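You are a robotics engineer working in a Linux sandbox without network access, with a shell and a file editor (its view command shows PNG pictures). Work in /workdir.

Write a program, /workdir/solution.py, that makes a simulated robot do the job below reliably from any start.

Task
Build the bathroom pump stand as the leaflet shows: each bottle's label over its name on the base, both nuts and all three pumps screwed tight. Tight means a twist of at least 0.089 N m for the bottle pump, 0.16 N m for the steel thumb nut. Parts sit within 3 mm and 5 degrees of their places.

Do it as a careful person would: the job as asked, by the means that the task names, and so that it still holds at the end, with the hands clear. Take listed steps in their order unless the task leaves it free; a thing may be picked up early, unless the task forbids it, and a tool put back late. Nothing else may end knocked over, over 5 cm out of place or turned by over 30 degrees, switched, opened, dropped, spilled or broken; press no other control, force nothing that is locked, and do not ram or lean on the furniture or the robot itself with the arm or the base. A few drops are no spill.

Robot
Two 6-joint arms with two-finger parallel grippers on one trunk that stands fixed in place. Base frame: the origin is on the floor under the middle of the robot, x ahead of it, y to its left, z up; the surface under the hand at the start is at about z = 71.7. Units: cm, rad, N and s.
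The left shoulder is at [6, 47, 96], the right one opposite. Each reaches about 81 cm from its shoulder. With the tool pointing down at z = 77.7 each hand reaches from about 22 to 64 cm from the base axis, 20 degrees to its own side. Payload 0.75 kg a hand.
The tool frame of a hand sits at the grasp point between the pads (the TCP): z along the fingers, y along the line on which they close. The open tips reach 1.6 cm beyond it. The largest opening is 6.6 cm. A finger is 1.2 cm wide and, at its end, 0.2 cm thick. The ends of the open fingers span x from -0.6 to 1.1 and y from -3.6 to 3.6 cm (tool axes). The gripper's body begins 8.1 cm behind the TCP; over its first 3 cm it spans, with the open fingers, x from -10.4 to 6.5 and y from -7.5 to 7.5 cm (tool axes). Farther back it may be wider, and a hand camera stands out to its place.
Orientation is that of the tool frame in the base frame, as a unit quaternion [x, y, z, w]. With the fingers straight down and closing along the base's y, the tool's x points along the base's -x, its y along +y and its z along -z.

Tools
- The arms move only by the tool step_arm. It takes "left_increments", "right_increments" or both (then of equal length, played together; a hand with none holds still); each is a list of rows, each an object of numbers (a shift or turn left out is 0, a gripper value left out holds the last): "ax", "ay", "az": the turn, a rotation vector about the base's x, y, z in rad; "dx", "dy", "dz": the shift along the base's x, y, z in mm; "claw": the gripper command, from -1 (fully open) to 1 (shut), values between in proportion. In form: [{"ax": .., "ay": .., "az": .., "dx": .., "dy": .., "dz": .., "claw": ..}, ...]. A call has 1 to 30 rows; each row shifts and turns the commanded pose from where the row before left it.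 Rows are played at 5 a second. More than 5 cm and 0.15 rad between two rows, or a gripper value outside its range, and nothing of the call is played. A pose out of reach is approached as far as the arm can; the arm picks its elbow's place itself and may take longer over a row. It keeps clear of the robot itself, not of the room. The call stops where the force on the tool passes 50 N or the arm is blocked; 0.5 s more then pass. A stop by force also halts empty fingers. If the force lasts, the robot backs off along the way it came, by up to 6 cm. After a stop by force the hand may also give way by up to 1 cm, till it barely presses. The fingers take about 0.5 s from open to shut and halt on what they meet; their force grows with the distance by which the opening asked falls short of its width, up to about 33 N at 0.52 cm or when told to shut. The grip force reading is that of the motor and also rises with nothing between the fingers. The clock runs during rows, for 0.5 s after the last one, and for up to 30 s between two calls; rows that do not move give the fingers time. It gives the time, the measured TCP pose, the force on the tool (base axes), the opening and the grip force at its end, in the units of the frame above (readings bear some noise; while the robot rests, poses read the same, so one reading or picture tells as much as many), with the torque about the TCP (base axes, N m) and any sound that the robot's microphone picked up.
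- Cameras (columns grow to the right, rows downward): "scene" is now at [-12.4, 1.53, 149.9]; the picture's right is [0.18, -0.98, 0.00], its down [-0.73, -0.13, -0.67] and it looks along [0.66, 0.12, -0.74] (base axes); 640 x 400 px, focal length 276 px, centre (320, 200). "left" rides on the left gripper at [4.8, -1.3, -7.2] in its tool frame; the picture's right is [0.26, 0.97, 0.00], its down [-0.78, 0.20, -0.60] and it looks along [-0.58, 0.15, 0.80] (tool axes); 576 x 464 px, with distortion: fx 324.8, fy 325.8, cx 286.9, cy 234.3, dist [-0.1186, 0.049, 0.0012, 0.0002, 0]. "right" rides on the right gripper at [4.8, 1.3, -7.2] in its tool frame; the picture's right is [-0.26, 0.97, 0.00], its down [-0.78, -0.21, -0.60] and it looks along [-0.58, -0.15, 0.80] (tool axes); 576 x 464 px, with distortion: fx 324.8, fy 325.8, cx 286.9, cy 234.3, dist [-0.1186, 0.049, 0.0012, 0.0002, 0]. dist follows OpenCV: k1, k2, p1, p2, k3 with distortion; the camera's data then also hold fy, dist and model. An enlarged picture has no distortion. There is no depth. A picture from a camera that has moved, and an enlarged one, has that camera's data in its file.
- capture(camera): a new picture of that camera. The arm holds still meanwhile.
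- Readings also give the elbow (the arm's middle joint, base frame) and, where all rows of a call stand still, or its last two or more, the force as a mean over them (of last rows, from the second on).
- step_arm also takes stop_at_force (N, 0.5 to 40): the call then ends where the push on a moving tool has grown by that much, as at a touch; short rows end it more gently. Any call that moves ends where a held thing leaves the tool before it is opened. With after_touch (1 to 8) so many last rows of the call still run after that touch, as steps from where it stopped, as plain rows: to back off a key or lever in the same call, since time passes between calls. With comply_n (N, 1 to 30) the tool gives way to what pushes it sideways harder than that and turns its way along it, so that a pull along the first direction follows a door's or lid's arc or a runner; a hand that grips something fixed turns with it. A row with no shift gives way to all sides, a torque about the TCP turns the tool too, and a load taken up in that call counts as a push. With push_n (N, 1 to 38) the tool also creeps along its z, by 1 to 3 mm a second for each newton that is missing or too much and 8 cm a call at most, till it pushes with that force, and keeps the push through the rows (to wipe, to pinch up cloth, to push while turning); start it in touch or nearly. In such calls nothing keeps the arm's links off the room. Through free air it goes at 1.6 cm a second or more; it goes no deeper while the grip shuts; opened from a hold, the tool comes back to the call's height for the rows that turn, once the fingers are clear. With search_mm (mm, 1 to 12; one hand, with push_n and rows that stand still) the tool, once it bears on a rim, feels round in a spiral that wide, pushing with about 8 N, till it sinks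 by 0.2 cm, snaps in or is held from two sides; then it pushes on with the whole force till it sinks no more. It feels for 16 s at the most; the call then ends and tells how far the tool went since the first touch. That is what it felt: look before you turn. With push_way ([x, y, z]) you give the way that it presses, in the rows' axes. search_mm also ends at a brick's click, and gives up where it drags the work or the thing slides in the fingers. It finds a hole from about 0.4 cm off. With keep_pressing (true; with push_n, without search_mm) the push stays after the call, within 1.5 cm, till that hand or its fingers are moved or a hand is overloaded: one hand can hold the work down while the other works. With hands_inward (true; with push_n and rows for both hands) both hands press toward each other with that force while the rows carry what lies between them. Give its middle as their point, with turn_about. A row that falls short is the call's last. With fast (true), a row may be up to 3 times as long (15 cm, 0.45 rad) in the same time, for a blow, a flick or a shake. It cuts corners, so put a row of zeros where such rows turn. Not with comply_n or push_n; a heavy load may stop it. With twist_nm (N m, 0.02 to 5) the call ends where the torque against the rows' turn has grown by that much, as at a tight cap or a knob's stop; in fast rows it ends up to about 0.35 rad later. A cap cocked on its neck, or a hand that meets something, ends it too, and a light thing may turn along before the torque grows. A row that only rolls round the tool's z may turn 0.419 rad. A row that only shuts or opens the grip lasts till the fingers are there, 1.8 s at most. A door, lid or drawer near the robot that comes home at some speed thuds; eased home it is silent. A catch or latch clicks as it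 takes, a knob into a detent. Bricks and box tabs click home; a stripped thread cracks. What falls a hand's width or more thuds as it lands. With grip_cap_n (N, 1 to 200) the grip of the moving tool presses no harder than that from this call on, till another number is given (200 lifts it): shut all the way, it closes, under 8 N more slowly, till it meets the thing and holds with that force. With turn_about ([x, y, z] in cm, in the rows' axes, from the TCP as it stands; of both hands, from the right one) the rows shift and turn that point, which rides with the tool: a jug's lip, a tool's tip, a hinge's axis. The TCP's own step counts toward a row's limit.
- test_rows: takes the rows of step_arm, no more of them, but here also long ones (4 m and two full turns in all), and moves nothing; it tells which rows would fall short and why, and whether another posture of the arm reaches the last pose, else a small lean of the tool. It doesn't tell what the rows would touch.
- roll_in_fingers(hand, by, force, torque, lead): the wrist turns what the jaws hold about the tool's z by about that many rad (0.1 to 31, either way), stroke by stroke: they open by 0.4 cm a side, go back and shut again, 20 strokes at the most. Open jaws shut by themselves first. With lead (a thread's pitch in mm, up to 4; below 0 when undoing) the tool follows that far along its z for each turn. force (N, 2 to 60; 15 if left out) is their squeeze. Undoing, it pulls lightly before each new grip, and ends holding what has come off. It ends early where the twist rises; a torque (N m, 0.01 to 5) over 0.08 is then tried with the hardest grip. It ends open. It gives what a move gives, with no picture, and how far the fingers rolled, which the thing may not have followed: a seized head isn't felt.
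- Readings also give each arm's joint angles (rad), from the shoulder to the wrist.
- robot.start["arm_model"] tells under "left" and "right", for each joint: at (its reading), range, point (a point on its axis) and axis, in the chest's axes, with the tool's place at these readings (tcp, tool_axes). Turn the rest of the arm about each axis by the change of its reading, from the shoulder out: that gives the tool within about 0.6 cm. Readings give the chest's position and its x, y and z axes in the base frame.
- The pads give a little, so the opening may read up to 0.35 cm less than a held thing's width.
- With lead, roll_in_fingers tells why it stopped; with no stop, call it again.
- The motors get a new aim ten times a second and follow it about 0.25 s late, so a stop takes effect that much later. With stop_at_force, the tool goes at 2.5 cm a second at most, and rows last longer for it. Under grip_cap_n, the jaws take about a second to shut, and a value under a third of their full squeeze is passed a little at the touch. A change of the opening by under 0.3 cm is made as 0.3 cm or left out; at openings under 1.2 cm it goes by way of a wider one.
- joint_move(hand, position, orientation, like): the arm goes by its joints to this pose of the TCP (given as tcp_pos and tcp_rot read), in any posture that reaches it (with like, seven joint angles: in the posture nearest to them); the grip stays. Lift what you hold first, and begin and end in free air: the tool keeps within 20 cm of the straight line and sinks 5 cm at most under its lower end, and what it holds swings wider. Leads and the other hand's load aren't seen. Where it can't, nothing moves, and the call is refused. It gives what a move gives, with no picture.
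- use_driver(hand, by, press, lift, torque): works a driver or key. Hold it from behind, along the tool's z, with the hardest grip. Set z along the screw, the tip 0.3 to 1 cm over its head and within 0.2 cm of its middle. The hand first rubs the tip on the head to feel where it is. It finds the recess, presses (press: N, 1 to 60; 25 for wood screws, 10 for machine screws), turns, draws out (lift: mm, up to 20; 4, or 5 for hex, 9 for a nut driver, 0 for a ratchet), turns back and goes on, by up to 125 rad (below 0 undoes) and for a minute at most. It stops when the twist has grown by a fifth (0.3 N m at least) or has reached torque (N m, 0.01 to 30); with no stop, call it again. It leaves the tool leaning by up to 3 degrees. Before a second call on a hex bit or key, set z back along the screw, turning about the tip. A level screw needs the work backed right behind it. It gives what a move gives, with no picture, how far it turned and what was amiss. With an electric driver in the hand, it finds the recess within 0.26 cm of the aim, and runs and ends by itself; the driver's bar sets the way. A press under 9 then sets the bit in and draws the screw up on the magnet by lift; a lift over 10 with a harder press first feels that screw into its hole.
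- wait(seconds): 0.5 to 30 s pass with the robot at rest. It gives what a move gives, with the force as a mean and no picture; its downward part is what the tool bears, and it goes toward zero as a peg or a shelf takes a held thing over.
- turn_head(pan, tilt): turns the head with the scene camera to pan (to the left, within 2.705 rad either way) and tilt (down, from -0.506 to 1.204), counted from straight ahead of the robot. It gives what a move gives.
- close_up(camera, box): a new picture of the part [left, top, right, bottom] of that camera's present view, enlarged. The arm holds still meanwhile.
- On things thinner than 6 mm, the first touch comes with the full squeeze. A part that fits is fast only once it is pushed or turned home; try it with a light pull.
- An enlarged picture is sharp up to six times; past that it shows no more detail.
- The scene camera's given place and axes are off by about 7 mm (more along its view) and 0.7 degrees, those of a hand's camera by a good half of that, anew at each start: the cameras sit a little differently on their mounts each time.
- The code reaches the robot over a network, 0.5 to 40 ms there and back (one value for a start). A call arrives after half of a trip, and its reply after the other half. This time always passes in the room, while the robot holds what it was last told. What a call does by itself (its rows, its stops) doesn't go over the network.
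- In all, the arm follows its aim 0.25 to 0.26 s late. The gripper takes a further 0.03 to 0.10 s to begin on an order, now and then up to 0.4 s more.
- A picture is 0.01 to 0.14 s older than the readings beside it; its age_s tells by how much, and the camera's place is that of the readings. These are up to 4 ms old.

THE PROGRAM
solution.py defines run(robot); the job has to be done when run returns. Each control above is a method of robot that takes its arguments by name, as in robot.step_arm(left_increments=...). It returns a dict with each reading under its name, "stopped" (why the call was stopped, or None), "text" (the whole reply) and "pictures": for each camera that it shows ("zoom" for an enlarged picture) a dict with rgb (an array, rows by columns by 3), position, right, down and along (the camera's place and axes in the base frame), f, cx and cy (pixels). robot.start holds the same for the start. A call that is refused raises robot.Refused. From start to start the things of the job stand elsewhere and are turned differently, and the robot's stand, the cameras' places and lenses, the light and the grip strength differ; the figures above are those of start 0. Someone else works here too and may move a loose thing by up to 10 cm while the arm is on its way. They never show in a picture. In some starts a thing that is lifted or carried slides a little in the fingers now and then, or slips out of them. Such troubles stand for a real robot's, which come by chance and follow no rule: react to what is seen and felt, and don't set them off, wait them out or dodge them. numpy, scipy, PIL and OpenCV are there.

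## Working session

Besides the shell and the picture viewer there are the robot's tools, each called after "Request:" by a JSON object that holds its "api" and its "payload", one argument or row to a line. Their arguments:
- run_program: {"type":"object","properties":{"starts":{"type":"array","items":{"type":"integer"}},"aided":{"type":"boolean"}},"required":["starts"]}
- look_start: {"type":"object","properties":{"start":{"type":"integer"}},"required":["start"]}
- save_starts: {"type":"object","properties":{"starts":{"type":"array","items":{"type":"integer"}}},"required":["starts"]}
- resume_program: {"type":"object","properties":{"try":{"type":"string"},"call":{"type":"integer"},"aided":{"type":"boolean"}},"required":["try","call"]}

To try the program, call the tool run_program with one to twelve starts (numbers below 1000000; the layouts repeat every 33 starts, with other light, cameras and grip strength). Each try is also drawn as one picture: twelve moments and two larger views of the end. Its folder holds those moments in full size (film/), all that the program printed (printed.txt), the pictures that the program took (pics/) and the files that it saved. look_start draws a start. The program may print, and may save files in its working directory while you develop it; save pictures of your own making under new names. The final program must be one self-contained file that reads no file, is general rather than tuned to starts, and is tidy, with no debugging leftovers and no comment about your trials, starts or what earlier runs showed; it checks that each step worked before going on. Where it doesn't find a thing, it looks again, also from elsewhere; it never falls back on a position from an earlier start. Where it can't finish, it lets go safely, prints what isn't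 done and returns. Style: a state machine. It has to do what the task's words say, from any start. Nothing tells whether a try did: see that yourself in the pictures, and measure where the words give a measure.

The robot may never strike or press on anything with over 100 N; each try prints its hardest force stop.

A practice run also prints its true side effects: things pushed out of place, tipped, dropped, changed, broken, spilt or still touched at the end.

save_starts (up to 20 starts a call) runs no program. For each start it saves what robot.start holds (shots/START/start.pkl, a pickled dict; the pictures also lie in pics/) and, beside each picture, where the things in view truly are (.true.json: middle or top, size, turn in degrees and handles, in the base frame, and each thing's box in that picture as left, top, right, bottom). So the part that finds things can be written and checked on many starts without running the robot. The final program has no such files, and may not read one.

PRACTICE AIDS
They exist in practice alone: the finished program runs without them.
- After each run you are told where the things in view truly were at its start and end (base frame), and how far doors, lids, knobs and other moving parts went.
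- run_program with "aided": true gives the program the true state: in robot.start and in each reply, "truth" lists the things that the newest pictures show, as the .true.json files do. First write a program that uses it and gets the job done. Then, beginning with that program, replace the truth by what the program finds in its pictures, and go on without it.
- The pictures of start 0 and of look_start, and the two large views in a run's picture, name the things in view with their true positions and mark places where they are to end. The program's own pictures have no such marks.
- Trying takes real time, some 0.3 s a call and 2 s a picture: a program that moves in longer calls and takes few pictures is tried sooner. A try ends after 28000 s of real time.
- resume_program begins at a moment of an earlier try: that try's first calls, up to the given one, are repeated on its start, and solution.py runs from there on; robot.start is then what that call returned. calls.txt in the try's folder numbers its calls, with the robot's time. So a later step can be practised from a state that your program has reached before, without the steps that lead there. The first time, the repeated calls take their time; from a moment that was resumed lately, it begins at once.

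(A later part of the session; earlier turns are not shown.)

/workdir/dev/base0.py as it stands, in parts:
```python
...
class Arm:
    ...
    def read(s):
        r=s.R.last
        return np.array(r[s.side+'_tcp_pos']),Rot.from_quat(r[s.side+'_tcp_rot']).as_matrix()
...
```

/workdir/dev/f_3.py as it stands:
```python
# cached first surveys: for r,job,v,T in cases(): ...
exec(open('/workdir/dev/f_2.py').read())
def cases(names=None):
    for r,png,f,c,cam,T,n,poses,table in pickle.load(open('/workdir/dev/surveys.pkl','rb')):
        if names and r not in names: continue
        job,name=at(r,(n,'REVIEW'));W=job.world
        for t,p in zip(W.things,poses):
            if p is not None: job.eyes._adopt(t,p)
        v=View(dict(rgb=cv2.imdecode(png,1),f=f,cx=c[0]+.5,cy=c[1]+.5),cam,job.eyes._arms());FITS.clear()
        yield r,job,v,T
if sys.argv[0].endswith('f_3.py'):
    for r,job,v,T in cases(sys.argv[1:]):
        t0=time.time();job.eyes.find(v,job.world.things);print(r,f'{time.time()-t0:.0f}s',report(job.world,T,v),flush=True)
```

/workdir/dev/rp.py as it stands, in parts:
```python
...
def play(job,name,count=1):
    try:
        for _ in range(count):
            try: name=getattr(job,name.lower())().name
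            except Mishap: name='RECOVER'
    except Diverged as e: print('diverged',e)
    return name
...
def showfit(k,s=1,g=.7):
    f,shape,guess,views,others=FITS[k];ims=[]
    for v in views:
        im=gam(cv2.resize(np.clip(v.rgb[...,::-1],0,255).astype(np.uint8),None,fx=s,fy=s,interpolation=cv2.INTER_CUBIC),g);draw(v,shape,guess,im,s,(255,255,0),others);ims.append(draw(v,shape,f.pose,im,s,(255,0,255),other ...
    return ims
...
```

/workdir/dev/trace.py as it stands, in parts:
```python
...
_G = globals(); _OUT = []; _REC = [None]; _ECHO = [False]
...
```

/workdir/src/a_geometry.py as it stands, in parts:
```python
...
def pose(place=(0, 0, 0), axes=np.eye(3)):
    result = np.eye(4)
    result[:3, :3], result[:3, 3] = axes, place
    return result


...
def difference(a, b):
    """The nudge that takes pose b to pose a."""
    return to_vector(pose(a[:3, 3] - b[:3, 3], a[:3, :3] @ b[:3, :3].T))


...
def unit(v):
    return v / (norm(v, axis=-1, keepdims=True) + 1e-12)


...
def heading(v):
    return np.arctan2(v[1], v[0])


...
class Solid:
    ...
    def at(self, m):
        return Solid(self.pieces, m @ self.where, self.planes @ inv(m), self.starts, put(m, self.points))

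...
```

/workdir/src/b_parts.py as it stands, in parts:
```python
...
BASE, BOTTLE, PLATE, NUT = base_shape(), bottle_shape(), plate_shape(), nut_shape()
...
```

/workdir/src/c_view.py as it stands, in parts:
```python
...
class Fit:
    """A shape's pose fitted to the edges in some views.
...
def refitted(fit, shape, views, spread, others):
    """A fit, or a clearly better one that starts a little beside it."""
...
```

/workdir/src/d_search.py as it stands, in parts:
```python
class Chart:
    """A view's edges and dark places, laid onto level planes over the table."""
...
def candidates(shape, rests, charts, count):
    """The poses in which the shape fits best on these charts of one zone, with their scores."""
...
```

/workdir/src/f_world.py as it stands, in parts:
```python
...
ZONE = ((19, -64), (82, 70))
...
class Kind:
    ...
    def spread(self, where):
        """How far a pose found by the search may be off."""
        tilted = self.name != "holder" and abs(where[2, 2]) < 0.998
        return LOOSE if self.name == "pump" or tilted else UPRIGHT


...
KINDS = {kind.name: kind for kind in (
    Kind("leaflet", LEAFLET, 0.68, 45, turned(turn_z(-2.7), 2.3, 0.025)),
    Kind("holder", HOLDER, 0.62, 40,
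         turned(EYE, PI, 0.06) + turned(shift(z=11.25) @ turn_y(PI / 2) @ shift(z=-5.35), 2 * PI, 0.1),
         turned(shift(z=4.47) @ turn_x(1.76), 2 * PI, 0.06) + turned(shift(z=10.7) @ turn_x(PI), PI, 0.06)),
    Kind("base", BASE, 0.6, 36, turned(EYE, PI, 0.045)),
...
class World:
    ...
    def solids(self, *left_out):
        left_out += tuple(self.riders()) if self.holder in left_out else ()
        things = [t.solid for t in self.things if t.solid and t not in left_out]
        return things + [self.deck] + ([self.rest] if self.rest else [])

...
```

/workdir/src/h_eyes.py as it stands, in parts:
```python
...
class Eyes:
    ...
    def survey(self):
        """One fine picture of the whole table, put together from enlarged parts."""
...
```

View /workdir/v/a.png

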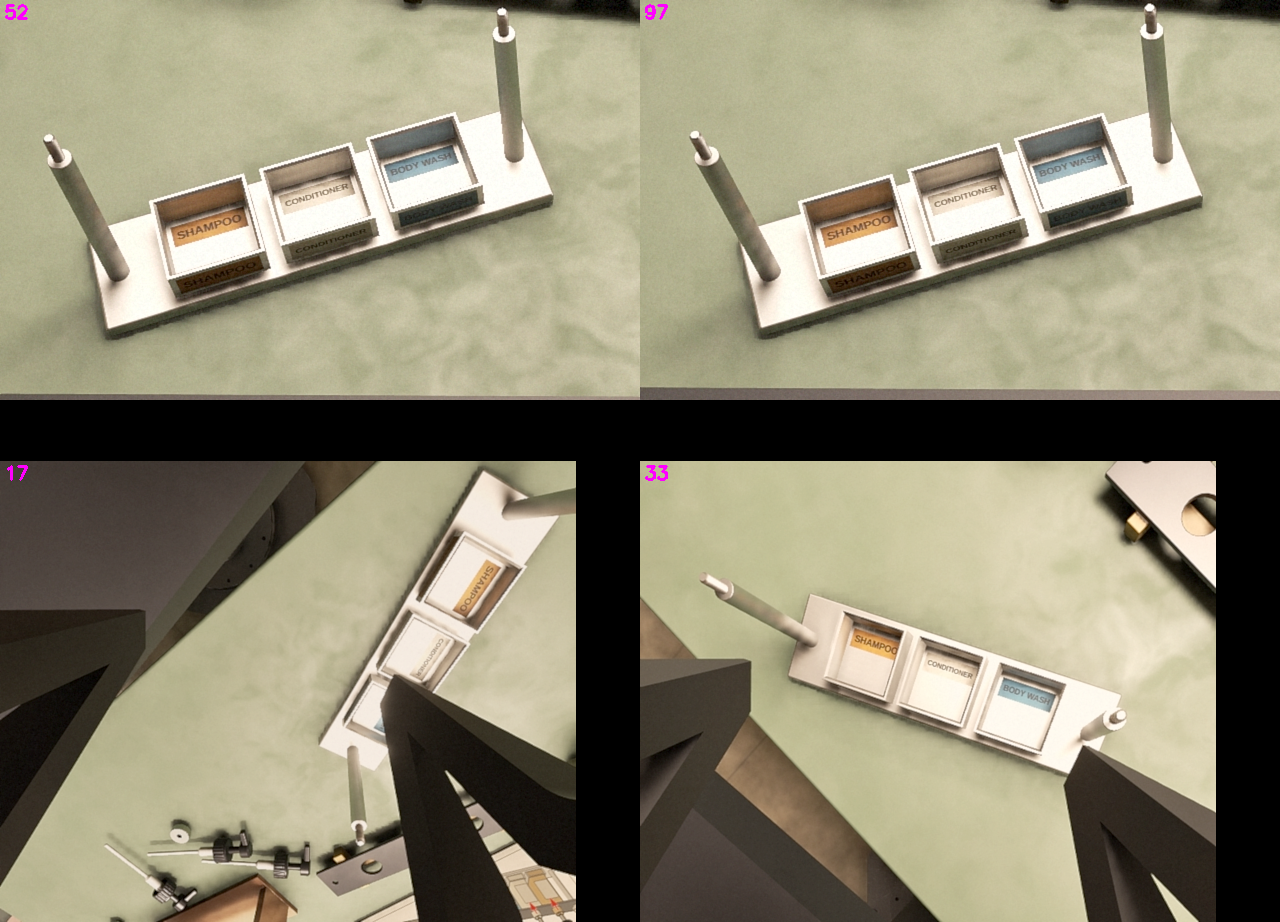

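```bash
cd /workdir && cat src/c_view.py; cat dev/rp.py
```

```text
# ---------------------------------------------------------------------------------------------
# Pictures, and fitting shapes to them
# ---------------------------------------------------------------------------------------------

def camera_pose(picture):
    u, _, v = np.linalg.svd(np.array([picture["right"], picture["down"], picture["along"]]).T)
    return pose(picture["position"], u @ v)


def stitch(pictures):
    """One picture out of equally enlarged parts of a camera's view."""
    first = pictures[0]
    height, width = first["rgb"].shape[:2]
    centres = np.array([(p["cx"], p["cy"]) for p in pictures])
    centre = centres.max(0)
    size = tuple(int(n) for n in centre - centres.min(0) + (width, height))
    weight = np.outer(np.bartlett(height + 2)[1:-1], np.bartlett(width + 2)[1:-1])[..., None] ** 2
    total = 0
    for picture, offset in zip(pictures, centre - centres):
        weighted = np.dstack([picture["rgb"] * weight, weight]).astype(np.float32)
        total = total + cv2.warpAffine(weighted, np.c_[np.eye(2), offset], size)
    return dict(first, rgb=total[..., :3] / (total[..., 3:] + 1e-20), cx=centre[0], cy=centre[1])


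class View:
    """A picture without distortion, with the camera's pose and the solids that may hide things."""

    def __init__(self, picture, camera, screens=()):
        self.rgb, self.f = picture["rgb"], picture["f"]
        self.centre = np.array([picture["cx"], picture["cy"]]) - 0.5
        self.size = np.array(self.rgb.shape[1::-1])
        self.camera, self.screens = camera, list(screens)

    @property
    def eye(self):
        return self.camera[:3, 3]

    def smooth(self):
        return cv2.GaussianBlur(self.rgb.astype(np.float32), (0, 0), 0.8)

    def dark(self):
        """For each pixel how dark it is, from 0 to 1, with small gleams left out."""
        light = cv2.morphologyEx(self.smooth.max(2), cv2.MORPH_OPEN, np.ones((5, 5)))
        return np.clip(2.5 - light / (0.24 * np.percentile(light[::4, ::4], 70) + 1), 0, 1).astype(np.float32)

    def project(self, points):
        local = (points - self.eye) @ self.camera[:3, :3]
        return local[..., :2] / np.maximum(local[..., 2:], 1e-3) * self.f + self.centre

    def shows(self, points, others=(), border=3):
        """Tells for each point whether it is in the picture and not hidden."""
        pixels = self.project(points)
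        shown = ((pixels > border) & (pixels < self.size - 1 - border)).all(1)
        for solid in itertools.chain(self.screens, others):
            if not shown.any():
                break
            shown[shown] = ~solid.hides(points[shown], self.eye)
        return shown

    def sample(self, pixels, image=None):
        """The colours at a two-dimensional array of pixel places."""
        pixels = pixels.astype(np.float32)
        image = self.smooth if image is None else image
        return cv2.remap(image, pixels[..., 0], pixels[..., 1], cv2.INTER_LINEAR,
                         borderMode=cv2.BORDER_REPLICATE)

    def look_up(self, points, others=(), image=None):
        """The colours of those points that the picture shows."""
        pixels = self.project(points[self.shows(points, others)])
        return self.sample(pixels[None], image)[0] if len(pixels) else []

    def outline(self, shape, where, others=()):
        """Place, pixel, outward normal and tone of the edge samples that should be in view."""
        place, slope, normal, tone = shape.outline(where, self.camera)
        keep = self.shows(place, others)
        return place[keep], slope[keep] * self.f + self.centre, normal[keep], tone[keep]

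    def find_edges(self, pixels, normal, tone, reach):
        """Looks along each normal for the best edge; gives its offset and its strength, 0 to 1."""
        offsets = np.arange(-reach - 1, reach + 1.01, 0.5)
        line = pixels[:, None] + offsets[:, None] * normal[:, None]
        aside = 1.5 * (normal[:, ::-1] * (1, -1))[:, None]
        profile = (self.sample(line - aside) + self.sample(line) + self.sample(line + aside)) / 3
        rise = profile[:, 2:] - profile[:, :-2]
        step = norm(rise, axis=2) * (rise.sum(2) * tone[:, None] <= 0)
        inner, offsets = step[:, 1:-1], offsets[2:-2]
        peaks = np.where((inner >= step[:, 2:]) & (inner > step[:, :-2]), inner, 0)
        best = (peaks / (peaks + 15) * np.exp(-0.5 * (offsets / (0.6 * reach)) ** 2)).argmax(1)
        rows = np.arange(len(pixels))
        before, top, after = (step[rows, best + k] for k in range(3))
        fine = 0.25 * (before - after) / np.minimum(before - 2 * top + after, -1e-6)
        strength = peaks[rows, best]
        return np.where(strength > 0, offsets[best] + fine, 0), strength / (strength + 10)


class Fit:
    """A shape's pose fitted to the edges in some views.

    spread tells how far the pose, or else the pivot, may be off (a nudge); reach how far an edge is
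    sought at first. Of the count edge samples that should show, quality is the share that was found.
    """

    FINEST = 0.12

    def __init__(self, shape, guess, views, spread, reach=0.5, others=(), pivot=None):
        root = (np.eye(6) if pivot is None else lever(guess, pivot)) / np.c_[list(spread)]
        prior, self.pose = root.T @ root, guess
        self.quality, self.count, self.information = 0.0, 0, np.zeros((6, 6))
        rounds = int(np.ceil(np.log(self.FINEST / reach) / np.log(0.62))) + 1
        for width in reach * 0.62 ** np.arange(rounds):
            found = [m for m in (self._measure(shape, v, width, others) for v in views) if m]
            if not found:
                self.quality, self.count = 0.0, 0
                return
            slope, offset, strength, scatter = (np.concatenate(column) for column in zip(*found))
            pull = prior @ difference(guess, self.pose)
            change = np.zeros(6)
            for _ in range(6):
                weight = strength / (1 + ((offset - slope @ change) / scatter) ** 2) ** 2
                self.information = slope.T @ (slope * weight[:, None])
                change = np.linalg.solve(self.information + prior, slope.T @ (weight * offset) + pull)
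            self.pose = nudged(self.pose, change)
            hits = (np.abs(offset - slope @ change) < 1) & (strength > 0.3)
            self.quality, self.count = hits.mean(), len(hits)

    def _measure(self, shape, view, width, others):
        """How each sample moves with the pose, and where its edge is, in units of its tolerance."""
        place, pixels, normal, tone = view.outline(shape, self.pose, others)
        if not len(place):
            return None
        depth = (place - view.eye) @ view.camera[:3, 2]
        scale = view.f / np.median(depth)
        tolerance = max(1.0, self.FINEST / 2 * scale)
        reach = int(np.clip(width * scale, 2 * tolerance, 45) + 0.5)
        inward = -((pixels - view.centre) * normal).sum(1)
        gradient = np.c_[view.f * normal, inward] @ view.camera[:3, :3].T / depth[:, None]
        slope = np.c_[gradient, np.cross(place - self.pose[:3, 3], gradient)]
        offset, strength = view.find_edges(pixels, normal, tone, reach)
        return slope / tolerance, offset / tolerance, strength, np.full(len(place), 0.3 * reach / tolerance)


def refitted(fit, shape, views, spread, others):
    """A fit, or a clearly better one that starts a little beside it."""
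    steps = np.diag([0.35, 0.35, 0, 0, 0, 0.5 / norm(shape.solid.at(fit.pose).points[:, :2].std(0))])[[0, 1, 5, 2]]
    steps[3, :3] = 0.4 * unit(views[0].eye - fit.pose[:3, 3])
    for step, sign in itertools.product(steps, (-1, 1)):
        if fit.quality < 0.8:
            other = Fit(shape, nudged(fit.pose, sign * step), views, spread, 0.4, others)
            fit = other if other.quality > fit.quality + 0.06 and other.count > 0.8 * fit.count else fit
    return fit


class Drift:
    """The small nudge between where the scene camera sees the stand and where an arm finds it."""

    SPREAD = np.array([0.25, 0.25, 0.06, 0.001, 0.001, 0.006])

    def __init__(self, arm):
        self.arm, self.q = arm, arm.q
        self.information, self.pull = np.diag(1 / self.SPREAD ** 2), np.zeros(6)

    def holds_for(self, arm):
        return arm is self.arm and np.abs(arm.q - self.q).max() < 0.7

    def add(self, stand, fit, nudge, pivot, floor):
        """Takes in a nudge of a fitted pose. At the pivot, the fit is no more exact than the floor."""
        forth = lever(fit.pose, pivot)
        back, slope = np.linalg.inv(forth), lever(stand, pivot)
        weight = 0.25 * back.T @ fit.information @ back
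        weight = weight @ np.linalg.inv(np.eye(6) + np.diag(np.square(floor)) @ weight)
        self.information = self.information + slope.T @ weight @ slope
        self.pull = self.pull + slope.T @ weight @ forth @ nudge

    @property
    def nudge(self):
        return np.linalg.solve(self.information, self.pull)
# offline replay helpers: job,name=at('028_start0',call); play(job,name,nstates)
exec(open('/workdir/dev/lib.py').read())
exec(compile(open('/workdir/dev/trace.py').read(),'/workdir/dev/trace.py','exec'))
_ECHO[0]=True
def rundir(r): return glob.glob(f'/workdir/runs/{r}')[0] if '_start' in r else '/workdir/runs/%03d_start%s'%(int(r.split('.')[0]),r.split('.')[1])
def picture(run,n,name):
    return cv2.imread(f'{run}/pics/{n:03d}_{name}.png')[...,::-1].copy()
class Diverged(BaseException): pass
class Replay:
    class Refused(Exception): pass
    def __init__(s,run,n):
        s.run=run;s.start,L=pickle.load(open(run+'/log.pkl','rb'));s.all=L;s.L=[x for x in L if x[0]>n or (x[0]==n and isinstance(x[3],str))]
        s.picno={};k=0
        for x in L:
            if not isinstance(x[3],str) and x[3]['pictures']: k+=1;s.picno[x[0]]=k
    def reply(s,n):
        r=dict(next(x[3] for x in s.all if x[0]==n and not isinstance(x[3],str)));r['pictures']={k:dict(p,rgb=picture(s.run,PICNO(s,n),k)) for k,p in r['pictures'].items()};return r
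    def __getattr__(s,name):
        def f(**kw):
            if not s.L or s.L[0][1]!=name: raise Diverged(name)
            n,_,k,r=s.L.pop(0)
            if isinstance(r,str): raise s.Refused(r)
            return s.reply(n)
        return f
def PICNO(s,n): return sorted({int(os.path.basename(f).split('_')[0]) for f in glob.glob(s.run+'/pics/*.png')}|{0})[s.picno[n]]
def at(run,call):
    run=rundir(run);S=pickle.load(open(run+'/snaps.pkl','rb'))
    n,name,b=[x for x in S if x[0]<=call][-1] if isinstance(call,int) else [x for x in S if x[0]<=call[0] and x[1]==call[1]][-1]
    rec=_REC[0]=_Rec(Replay(run,n),n);job=_JOB[0]=_load(b,rec);return job,name
def play(job,name,count=1):
    try:
        for _ in range(count):
            try: name=getattr(job,name.lower())().name
            except Mishap: name='RECOVER'
    except Diverged as e: print('diverged',e)
    return name
FITS=[]
_hook(Fit,'__init__',lambda r,m,f,shape,guess,views,spread,reach=.5,others=(),*a,**k: FITS.append((f,shape,guess,views,others)))
def showfit(k,s=1,g=.7):
    f,shape,guess,views,others=FITS[k];ims=[]
    for v in views:
        im=gam(cv2.resize(np.clip(v.rgb[...,::-1],0,255).astype(np.uint8),None,fx=s,fy=s,interpolation=cv2.INTER_CUBIC),g);draw(v,shape,guess,im,s,(255,255,0),others);ims.append(draw(v,shape,f.pose,im,s,(255,0,255),others))
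    return ims
def quiet(): _ECHO[0]=False;_G['_dump']=lambda j:0
Thing.caught=False;Thing.unexplored=1.0
def why(job,t,v=0):
    P,W=job.planner,job.world;G=grasps_of(t.kind.name);hands=list(itertools.product(P.arms,G));c=P._strains([t.pose],G,.8)[0];names={id(x.solid):x.name for x in W.things};names[id(W.deck)]='deck';names[id(W.rest)]='rest';C=collections.Counter();best=(-9,)
    for k in np.flatnonzero(np.isfinite(c)):
        A,g=hands[k];T=t.pose@g.tool;q=A.inverse(T);op=g.width+.8;fl=min(W.table,t.solid.low[2])
        r=min([(p.gap(o,2)-m,n,names[id(o)]) for p,m,n in zip(A.parts(q,op),(0,.6,.8),'fpa') for o in W.solids()]+[(p.low[2]-m-fl,n,'table') for p,m,n in zip(A.parts(q,op),(0,.6,.8),'fpa')])
        if r[0]<TIGHT: k=r[1]+':'+r[2];best=max(best,(round(float(r[0]),2),)+r[1:])
        elif not P.way_out(A,T,op,W.solids(),fl): k='empty'
        elif not P.visit(A,t,g,t.pose): k='loaded'
        else: k='ok'
        C[k]+=1
        if v: print(A.side,g.width,g.tool[:3,3],T[:3,2],T[:3,0],k,round(r[0],2))
    return dict(C),best
```

```bash
cd /workdir && cat > /tmp/a.py <<'E'
exec(open('/workdir/dev/f_4.py').read()); _G['_dump']=lambda j:0
_ECHO[0]=False
job,name=at('41.36',(4,'CALIBRATE')); print(play(job,name,1))
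f,shape,guess,views,others=FITS[-1]
print(guess,f.pose,f.quality,f.count)
ims=showfit(-1,2,1.0)
cv2.imwrite('/workdir/v/a.png',ims[0])
free=(3,3,3,.15,.15,.15)
for r in (.5,.8,1.3):
    g=Fit(BASE,guess,views,free,r,others);print(r,g.quality,difference(g.pose,guess))
g=refitted(f,BASE,views,free,others);print(g.quality,difference(g.pose,guess))
print(job.world.table)
pickle.dump((job.overview.rgb.astype(np.uint8),),open('/tmp/ov.pkl','wb'))
cv2.imwrite('/workdir/v/b.png',np.clip(job.overview.rgb,0,255).astype(np.uint8)[...,::-1])
E
python3 /tmp/a.py 2>&1 | tail -20; grep TRUE runs/041_start36/trace.txt | head -3 | cut -c1-600
```

```text
START
[[-0.37 -0.93  0.   33.6 ]
 [ 0.93 -0.37  0.   16.6 ]
 [ 0.    0.    1.   72.26]
 [ 0.    0.    0.    1.  ]] [[-0.34 -0.94  0.01 33.5 ]
 [ 0.94 -0.34  0.01 16.68]
 [-0.01  0.01  1.   72.73]
 [ 0.    0.    0.    1.  ]] 0.38461538461538464 403
0.5 0.38461538461538464 [-0.11  0.08  0.46 -0.01  0.01 -0.02]
0.8 0.42574257425742573 [-0.12  0.08  0.48 -0.01  0.01 -0.02]
1.3 0.40694789081885857 [-0.08  0.13  0.4  -0.01  0.01 -0.02]
0.452970297029703 [-0.19  0.54  0.35  0.    0.01 -0.01]
72.0
Traceback (most recent call last):
  File "/tmp/a.py", line 13, in <module>
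    pickle.dump((job.overview.rgb.astype(np.uint8),),open('/tmp/ov.pkl','wb'))
                 ^^^^^^^^^^^^
AttributeError: 'Job' object has no attribute 'overview'
```

View /workdir/v/a.png

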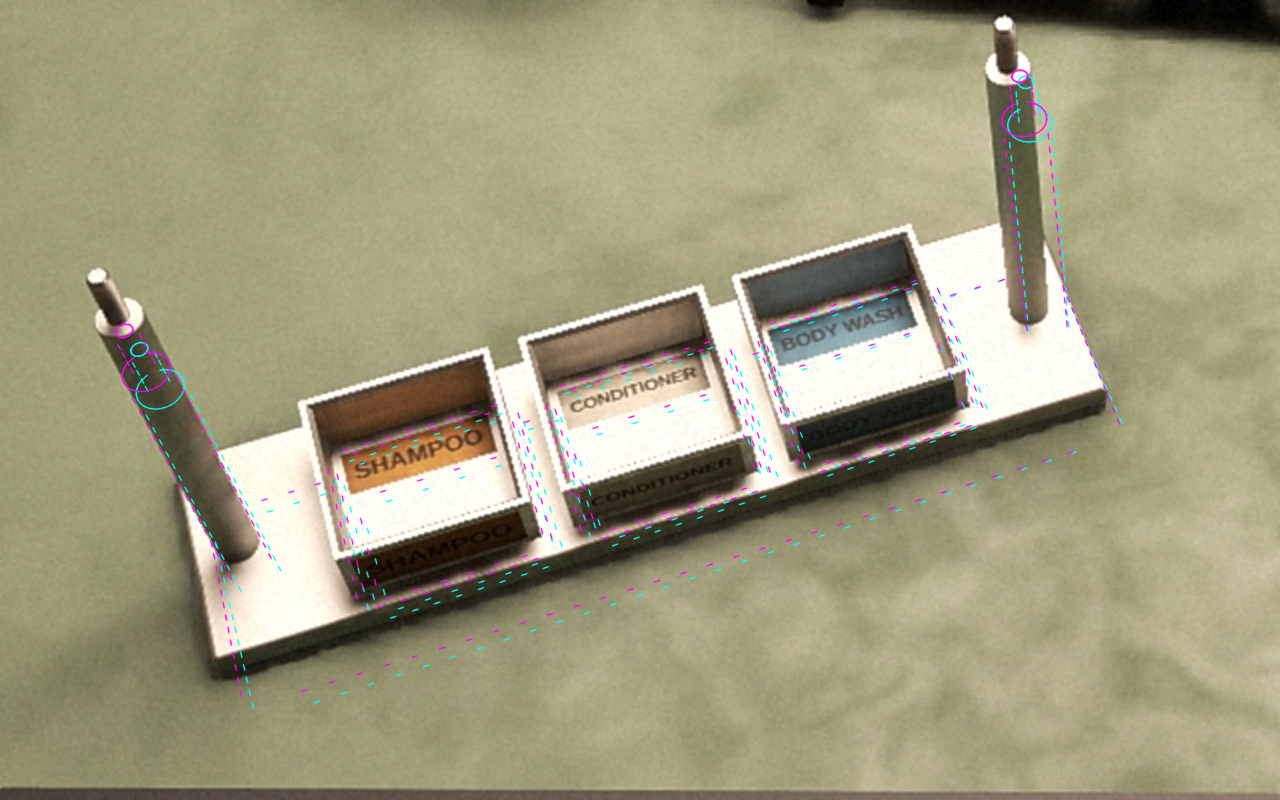

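```bash
cd /workdir && cat src/d_search.py; grep -n "^KINDS" -B30 -A25 src/b_parts.py | tail -75
```

```text
class Chart:
    """A view's edges and dark places, laid onto level planes over the table."""

    CELL, LEVEL, STRONG, WAYS, MARGIN = 0.4, 1.2, 55, 28, 70
    DARK, PALE, HIDDEN = 1 << 28, 1 << 29, 1 << 30

    def __init__(self, view, zone, table, others=()):
        self.view, self.table = view, table
        self.solids = view.screens + list(others)
        self.corner = np.array([zone[0][0], zone[1][1]])
        self.columns, self.rows = (np.subtract(zone[1], zone[0]) / self.CELL).astype(int) + 1
        blur = 0.4 * self.CELL / 2 * view.f / (view.eye[2] - table)
        self.image = cv2.GaussianBlur(view.smooth, (0, 0), blur) if blur > 0.8 else view.smooth
        self.layers, self.answers = {}, {}

    def place(self, row, column):
        return np.array([self.corner[0] + self.CELL * column, self.corner[1] - self.CELL * row, self.table])

    def _hidden(self, z):
        """Marks the pixels in which something else stands before the plane at this height."""
        mask = np.zeros(self.image.shape[:2], np.uint8)
        for solid in self.solids:
            for piece in solid.pieces:
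                corners = put(solid.where, piece)
                if corners[:, 2].max() > z + 0.3:
                    corners[:, 2] = np.maximum(corners[:, 2], z)
                    pixels = np.clip(self.view.project(corners), -2e4, 2e4).astype(np.int32)
                    cv2.fillConvexPoly(mask, cv2.convexHull(pixels), 255)
        return mask

    def _layer(self, level):
        """For each cell a bit for each way in which it gets brighter there, and two more bits."""
        view, step = self.view, self.CELL / 2
        x, y, z = self.place(-self.MARGIN, -self.MARGIN) + UP * level * self.LEVEL
        lens = np.array([[view.f, 0, view.centre[0]], [0, view.f, view.centre[1]], [0, 0, 1]])
        plane = lens @ inv(view.camera)[:3] @ np.array([[step, 0, x], [0, -step, y], [0, 0, z], [0, 0, 1]])
        size = 2 * (self.columns + 2 * self.MARGIN), 2 * (self.rows + 2 * self.MARGIN)

        def flat(image, outside=0):
            return cv2.warpPerspective(image, plane, size, flags=cv2.INTER_LINEAR | cv2.WARP_INVERSE_MAP,
                                       borderValue=outside)

        image = flat(self.image)
        dx, dy = cv2.Sobel(image, -1, 1, 0), cv2.Sobel(image, -1, 0, 1)
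        ones = np.ones((1, 3), np.float32)
        strong = cv2.transform(dx * dx + dy * dy, ones) > self.STRONG ** 2
        way = cv2.phase(cv2.transform(dx, ones), cv2.transform(dy, ones)) * (self.WAYS / (2 * PI)) + 0.5
        bits = strong * (1 << way.astype(np.int32) % self.WAYS)
        bits = bits[1:-1:2] | bits[2::2] | bits[:-2:2]
        bits = bits[:, 1:-1:2] | bits[:, 2::2] | bits[:, :-2:2]
        behind = np.add.outer(plane[2, 1] * np.arange(size[1]), plane[2, 0] * np.arange(size[0])) + plane[2, 2] < 1
        hidden = (cv2.dilate(flat(self._hidden(z), 255), np.ones((3, 3))) > 0) | behind
        bits |= np.where(flat(view.dark)[1:-1:2, 1:-1:2] > 0.5, self.DARK, self.PALE)
        return np.where(hidden[1:-1:2, 1:-1:2], self.HIDDEN, bits)

    def _answer(self, level, wanted):
        """3 where the wanted bits are found, 0 where they are missing, 1 where the cell is hidden."""
        if (level, wanted) not in self.answers:
            if level not in self.layers:
                self.layers[level] = self._layer(level)
            layer = self.layers[level]
            self.answers[level, wanted] = (layer & wanted > 0) * np.uint8(3) + (layer == self.HIDDEN)
        return self.answers[level, wanted]

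    def score(self, shape, rest, first, last):
        """For each cell of these rows, how well the shape in this resting pose fits there."""
        middle = self.place((first + last) / 2, self.columns / 2)
        where, above = pose(middle) @ rest, pose(self.view.eye) @ turn_x(PI)
        place, _, normal, tone = shape.outline(where, above)
        if not len(place) or place[:, 2].max() > self.view.eye[2] - 2:
            return np.zeros((last - first, self.columns), np.float32)
        way = np.round(np.arctan2(*-normal.T[::-1]) * self.WAYS / (2 * PI)).astype(int)
        rising, falling = (sum(1 << (way + turn + k) % self.WAYS for k in (-1, 0, 1)) for turn in (0, self.WAYS // 2))
        wanted = rising * (tone >= 0) + falling * (tone <= 0)
        shades = np.repeat([self.DARK, self.PALE], [len(shape.dark), len(shape.pale)])
        some = np.linspace(0, len(place) - 1, min(len(place), 85 - len(shades))).astype(int)
        place = np.vstack([place[some], put(where, shape.dark), put(where, shape.pale)])
        wanted = np.r_[wanted[some], shades]
        level = np.round((place[:, 2] - self.table) / self.LEVEL).astype(int)
        sight = place - self.view.eye
        place = self.view.eye + sight * ((self.table + level * self.LEVEL - self.view.eye[2]) / sight[:, 2])[:, None]
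        offset = np.round((place - middle)[:, :2] * (1, -1) / self.CELL - 0.5).astype(int)
        offset = np.clip(offset + self.MARGIN, 0, 2 * self.MARGIN - 1)
        total = np.zeros((last - first, self.columns), np.uint8)
        for height, bits, (column, row) in zip(level.tolist(), wanted.tolist(), offset.tolist()):
            total += self._answer(height, bits)[first + row:last + row, column:column + self.columns]
        return total * np.float32(1 / (3 * len(place)))


class FineChart(Chart):
    CELL, LEVEL, STRONG, MARGIN = 0.1, 0.35, 28, 30


def candidates(shape, rests, charts, count):
    """The poses in which the shape fits best on these charts of one zone, with their scores."""
    chart = charts[0]
    best = np.zeros((chart.rows, chart.columns), np.float32)
    which = np.zeros(best.shape, int)
    strip = 0.6 * (chart.view.eye[2] - chart.table) / chart.CELL
    bounds = np.linspace(0, chart.rows, int(chart.rows / strip) + 2).astype(int)
    for first, last in zip(bounds, bounds[1:]):
        for index, rest in enumerate(rests):
            score = sum(c.score(shape, rest, first, last) for c in charts) / len(charts)
            which[first:last][score > best[first:last]] = index
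            best[first:last] = np.maximum(best[first:last], score)
    for c in charts:
        c.answers.clear()
    result = []
    for _ in range(count):
        row, column = np.unravel_index(best.argmax(), best.shape)
        if best[row, column] < 0.4:
            break
        result.append((best[row, column], pose(chart.place(row, column)) @ rests[which[row, column]]))
        best[max(row - 3, 0):row + 4, max(column - 3, 0):column + 4] = 0
    return result


def turned(rest, span, step):
    """A resting pose turned about the vertical through a span of angles."""
    return [turn_z(yaw) @ rest for yaw in np.linspace(0, span, int(span / step + 0.5), endpoint=False)]
```

```bash
cd /workdir && cat > /tmp/a.py <<'E'
exec(open('/workdir/dev/f_4.py').read()); _G['_dump']=lambda j:0
_ECHO[0]=False
job,name=at('41.36',(4,'CALIBRATE')); E,W=job.eyes,job.world
v=E.survey()
ch=Chart(v,ZONE,W.table,W.solids())
K=KINDS['base']
for sc,g in candidates(BASE,K.rests[0],[ch],8):
    f=Fit(BASE,g,[v],K.spread(g),.5);f2=refitted(f,BASE,[v],K.spread(g),[]);f3=Fit(BASE,f2.pose,[v],(3,3,3,.1,.1,.1),.5)
    print(round(sc,2),g[:3,3],round(np.degrees(heading(g[:3,0]))),round(f.quality,2),round(f2.quality,2),f2.pose[:3,3],round(f3.quality,2),f3.pose[:3,3])
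cv2.imwrite('/workdir/v/b.png',cv2.resize(np.clip(v.rgb,0,255).astype(np.uint8)[...,::-1],None,fx=.7,fy=.7))
E
python3 /tmp/a.py 2>&1 | tail -20; grep TRUE runs/041_start36/trace.txt | head -3 | cut -c1-600
```

```text
0.73 [35.8 17.6 72. ] 111 0.44 0.44 [35.72 17.37 72.19] 0.46 [35.46 17.34 72.58]
0.58 [33.8 16.8 72. ] 108 0.29 0.35 [33.65 16.75 72.64] 0.34 [33.68 16.74 72.77]
0.49 [37.4 18.8 72. ] 121 0.28 0.28 [37.4  18.94 72.01] 0.32 [37.26 18.84 72.15]
0.49 [70.2  4.8 72. ] 103 0.18 0.18 [70.41  4.83 72.01] 0.19 [70.69  4.74 71.77]
0.48 [67.4  4.  72. ] 90 0.26 0.26 [67.28  4.04 71.97] 0.25 [67.36  4.05 71.85]
0.47 [73.   5.2 72. ] 90 0.17 0.24 [73.08  5.06 71.96] 0.25 [72.99  5.11 72.01]
0.47 [65.4  4.  72. ] 75 0.2 0.2 [65.18  3.96 72.03] 0.23 [64.76  3.87 72.44]
0.47 [79.4  4.4 72. ] 172 0.19 0.19 [79.4   4.41 72.  ] 0.2 [79.44  4.41 71.96]
```

View /workdir/v/b.png

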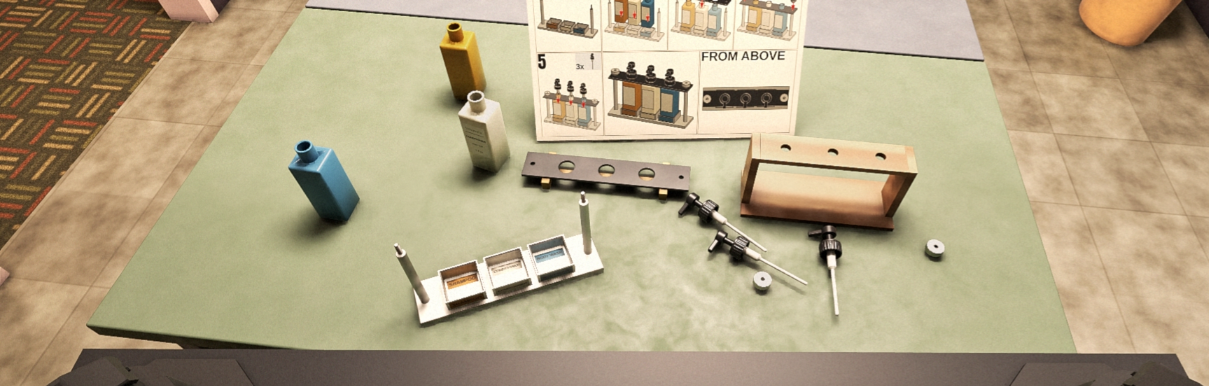

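```bash
cd /workdir && grep -n "KINDS" -A14 src/f_world.py | head -60; cat >> /tmp/a.py <<'E'
sc,g=candidates(BASE,K.rests[0],[ch],8)[0]
for d in np.arange(-4,4.1,.7):
    s=pose(d*unit(v.eye-g[:3,3]))@g
    f=Fit(BASE,s,[v],K.spread(g),.5);f3=Fit(BASE,s,[v],(3,3,3,.1,.1,.1),.8)
    print(round(d,1),round(f.quality,2),f.pose[:3,3],round(f3.quality,2),f3.pose[:3,3],f3.pose[:3,2],np.degrees(heading(f3.pose[:3,0])))
E
python3 /tmp/a.py 2>&1 | tail -12
```

```text
47:KINDS = {kind.name: kind for kind in (
48-    Kind("leaflet", LEAFLET, 0.68, 45, turned(turn_z(-2.7), 2.3, 0.025)),
49-    Kind("holder", HOLDER, 0.62, 40,
50-         turned(EYE, PI, 0.06) + turned(shift(z=11.25) @ turn_y(PI / 2) @ shift(z=-5.35), 2 * PI, 0.1),
51-         turned(shift(z=4.47) @ turn_x(1.76), 2 * PI, 0.06) + turned(shift(z=10.7) @ turn_x(PI), PI, 0.06)),
52-    Kind("base", BASE, 0.6, 36, turned(EYE, PI, 0.045)),
53-    Kind("plate", PLATE, 0.7, 34, turned(shift(z=REST_HEIGHT), PI, 0.045), turned(EYE, PI, 0.045),
54-         [rest for tilt in (turn_y(0.07), turn_x(0.35)) for rest in turned(shift(z=0.85) @ tilt, 2 * PI, 0.05)]),
55-    Kind("bottle", BOTTLE, 0.62, 28, turned(EYE, PI / 2, 0.17),
56-         [rest for height, lean in ((2.3, 0), (3.8, 0.3), (3.8, -0.2))
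57-          for rest in turned(shift(z=height) @ turn_y(PI / 2 + lean) @ shift(z=-6), 2 * PI, 0.09)],
58-         patterns=[bottle_shape(creases=True)]),
59-    Kind("nut", NUT, 0.74, 21, [EYE], [shift(z=0.6)], NUT_FALLEN),
60-    Kind("pump", PUMP, 0.58, 27, [rest for height in (1.42, 2.05) for rest in turned(pump_lying(height), 2 * PI, 0.05)],
61-         [rest for height, lean in ((2.8, 0), (1.5, 0.15), (1.9, -0.15), (2.9, 0.17), (2.6, -0.2))
--
75:        self.kind, self.name = KINDS[kind], name or kind
76-        self.last_pose, self.unexplored, self.warmth, self.moves = None, 1.0, 0.0, 0
77-        self.twisted, self.caught = 0.0, False
78-        self.lose()
79-
80-    def lose(self):
81-        self.pose, self.solid = None, None
82-        self.doubt()
83-
84-    def doubt(self):
85-        """Keeps no more of what is known about the thing than roughly where it is."""
86-        self.slot, self.examined, self.tight = None, False, False
87-        self.front_known = self.kind.name != "bottle"
88-
89-    def set_pose(self, where):
-4.0 0.21 [38.04 18.19 68.6 ] 0.28 [37.34 18.14 69.74] [-0.05 -0.02  1.  ] 110.48921083557609
-3.3 0.21 [37.52 18.2  69.3 ] 0.44 [35.69 17.4  72.32] [-0.04 -0.01  1.  ] 110.06986184468418
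-2.6 0.27 [37.14 18.08 69.86] 0.44 [35.67 17.39 72.35] [-0.04 -0.01  1.  ] 110.11204971857055
-1.9 0.3 [36.62 17.9  70.41] 0.44 [35.01 17.33 73.25] [-0.02 -0.01  1.  ] 110.24509417954235
-1.2 0.27 [36.26 17.61 71.1 ] 0.83 [34.34 17.24 74.17] [-0.01 -0.01  1.  ] 110.39174266438911
-0.5 0.41 [36.06 17.41 71.71] 0.83 [34.33 17.24 74.17] [-0.01 -0.01  1.  ] 110.40091371505156
0.2 0.44 [35.66 17.37 72.28] 0.83 [34.33 17.24 74.17] [-0.01 -0.01  1.  ] 110.39467179323273
0.9 0.78 [34.49 17.31 73.9 ] 0.83 [34.33 17.24 74.17] [-0.01 -0.01  1.  ] 110.39883219935179
1.6 0.83 [34.39 17.26 74.07] 0.83 [34.33 17.24 74.18] [-0.01 -0.01  1.  ] 110.3972613802268
2.3 0.83 [34.35 17.24 74.15] 0.83 [34.34 17.24 74.17] [-0.01 -0.01  1.  ] 110.39860074182683
3.0 0.83 [34.31 17.22 74.21] 0.83 [34.33 17.24 74.18] [-0.01 -0.01  1.  ] 110.40005683113242
3.7 0.83 [34.26 17.21 74.29] 0.83 [34.33 17.24 74.18] [-0.01 -0.01  1.  ] 110.39711659594786
```

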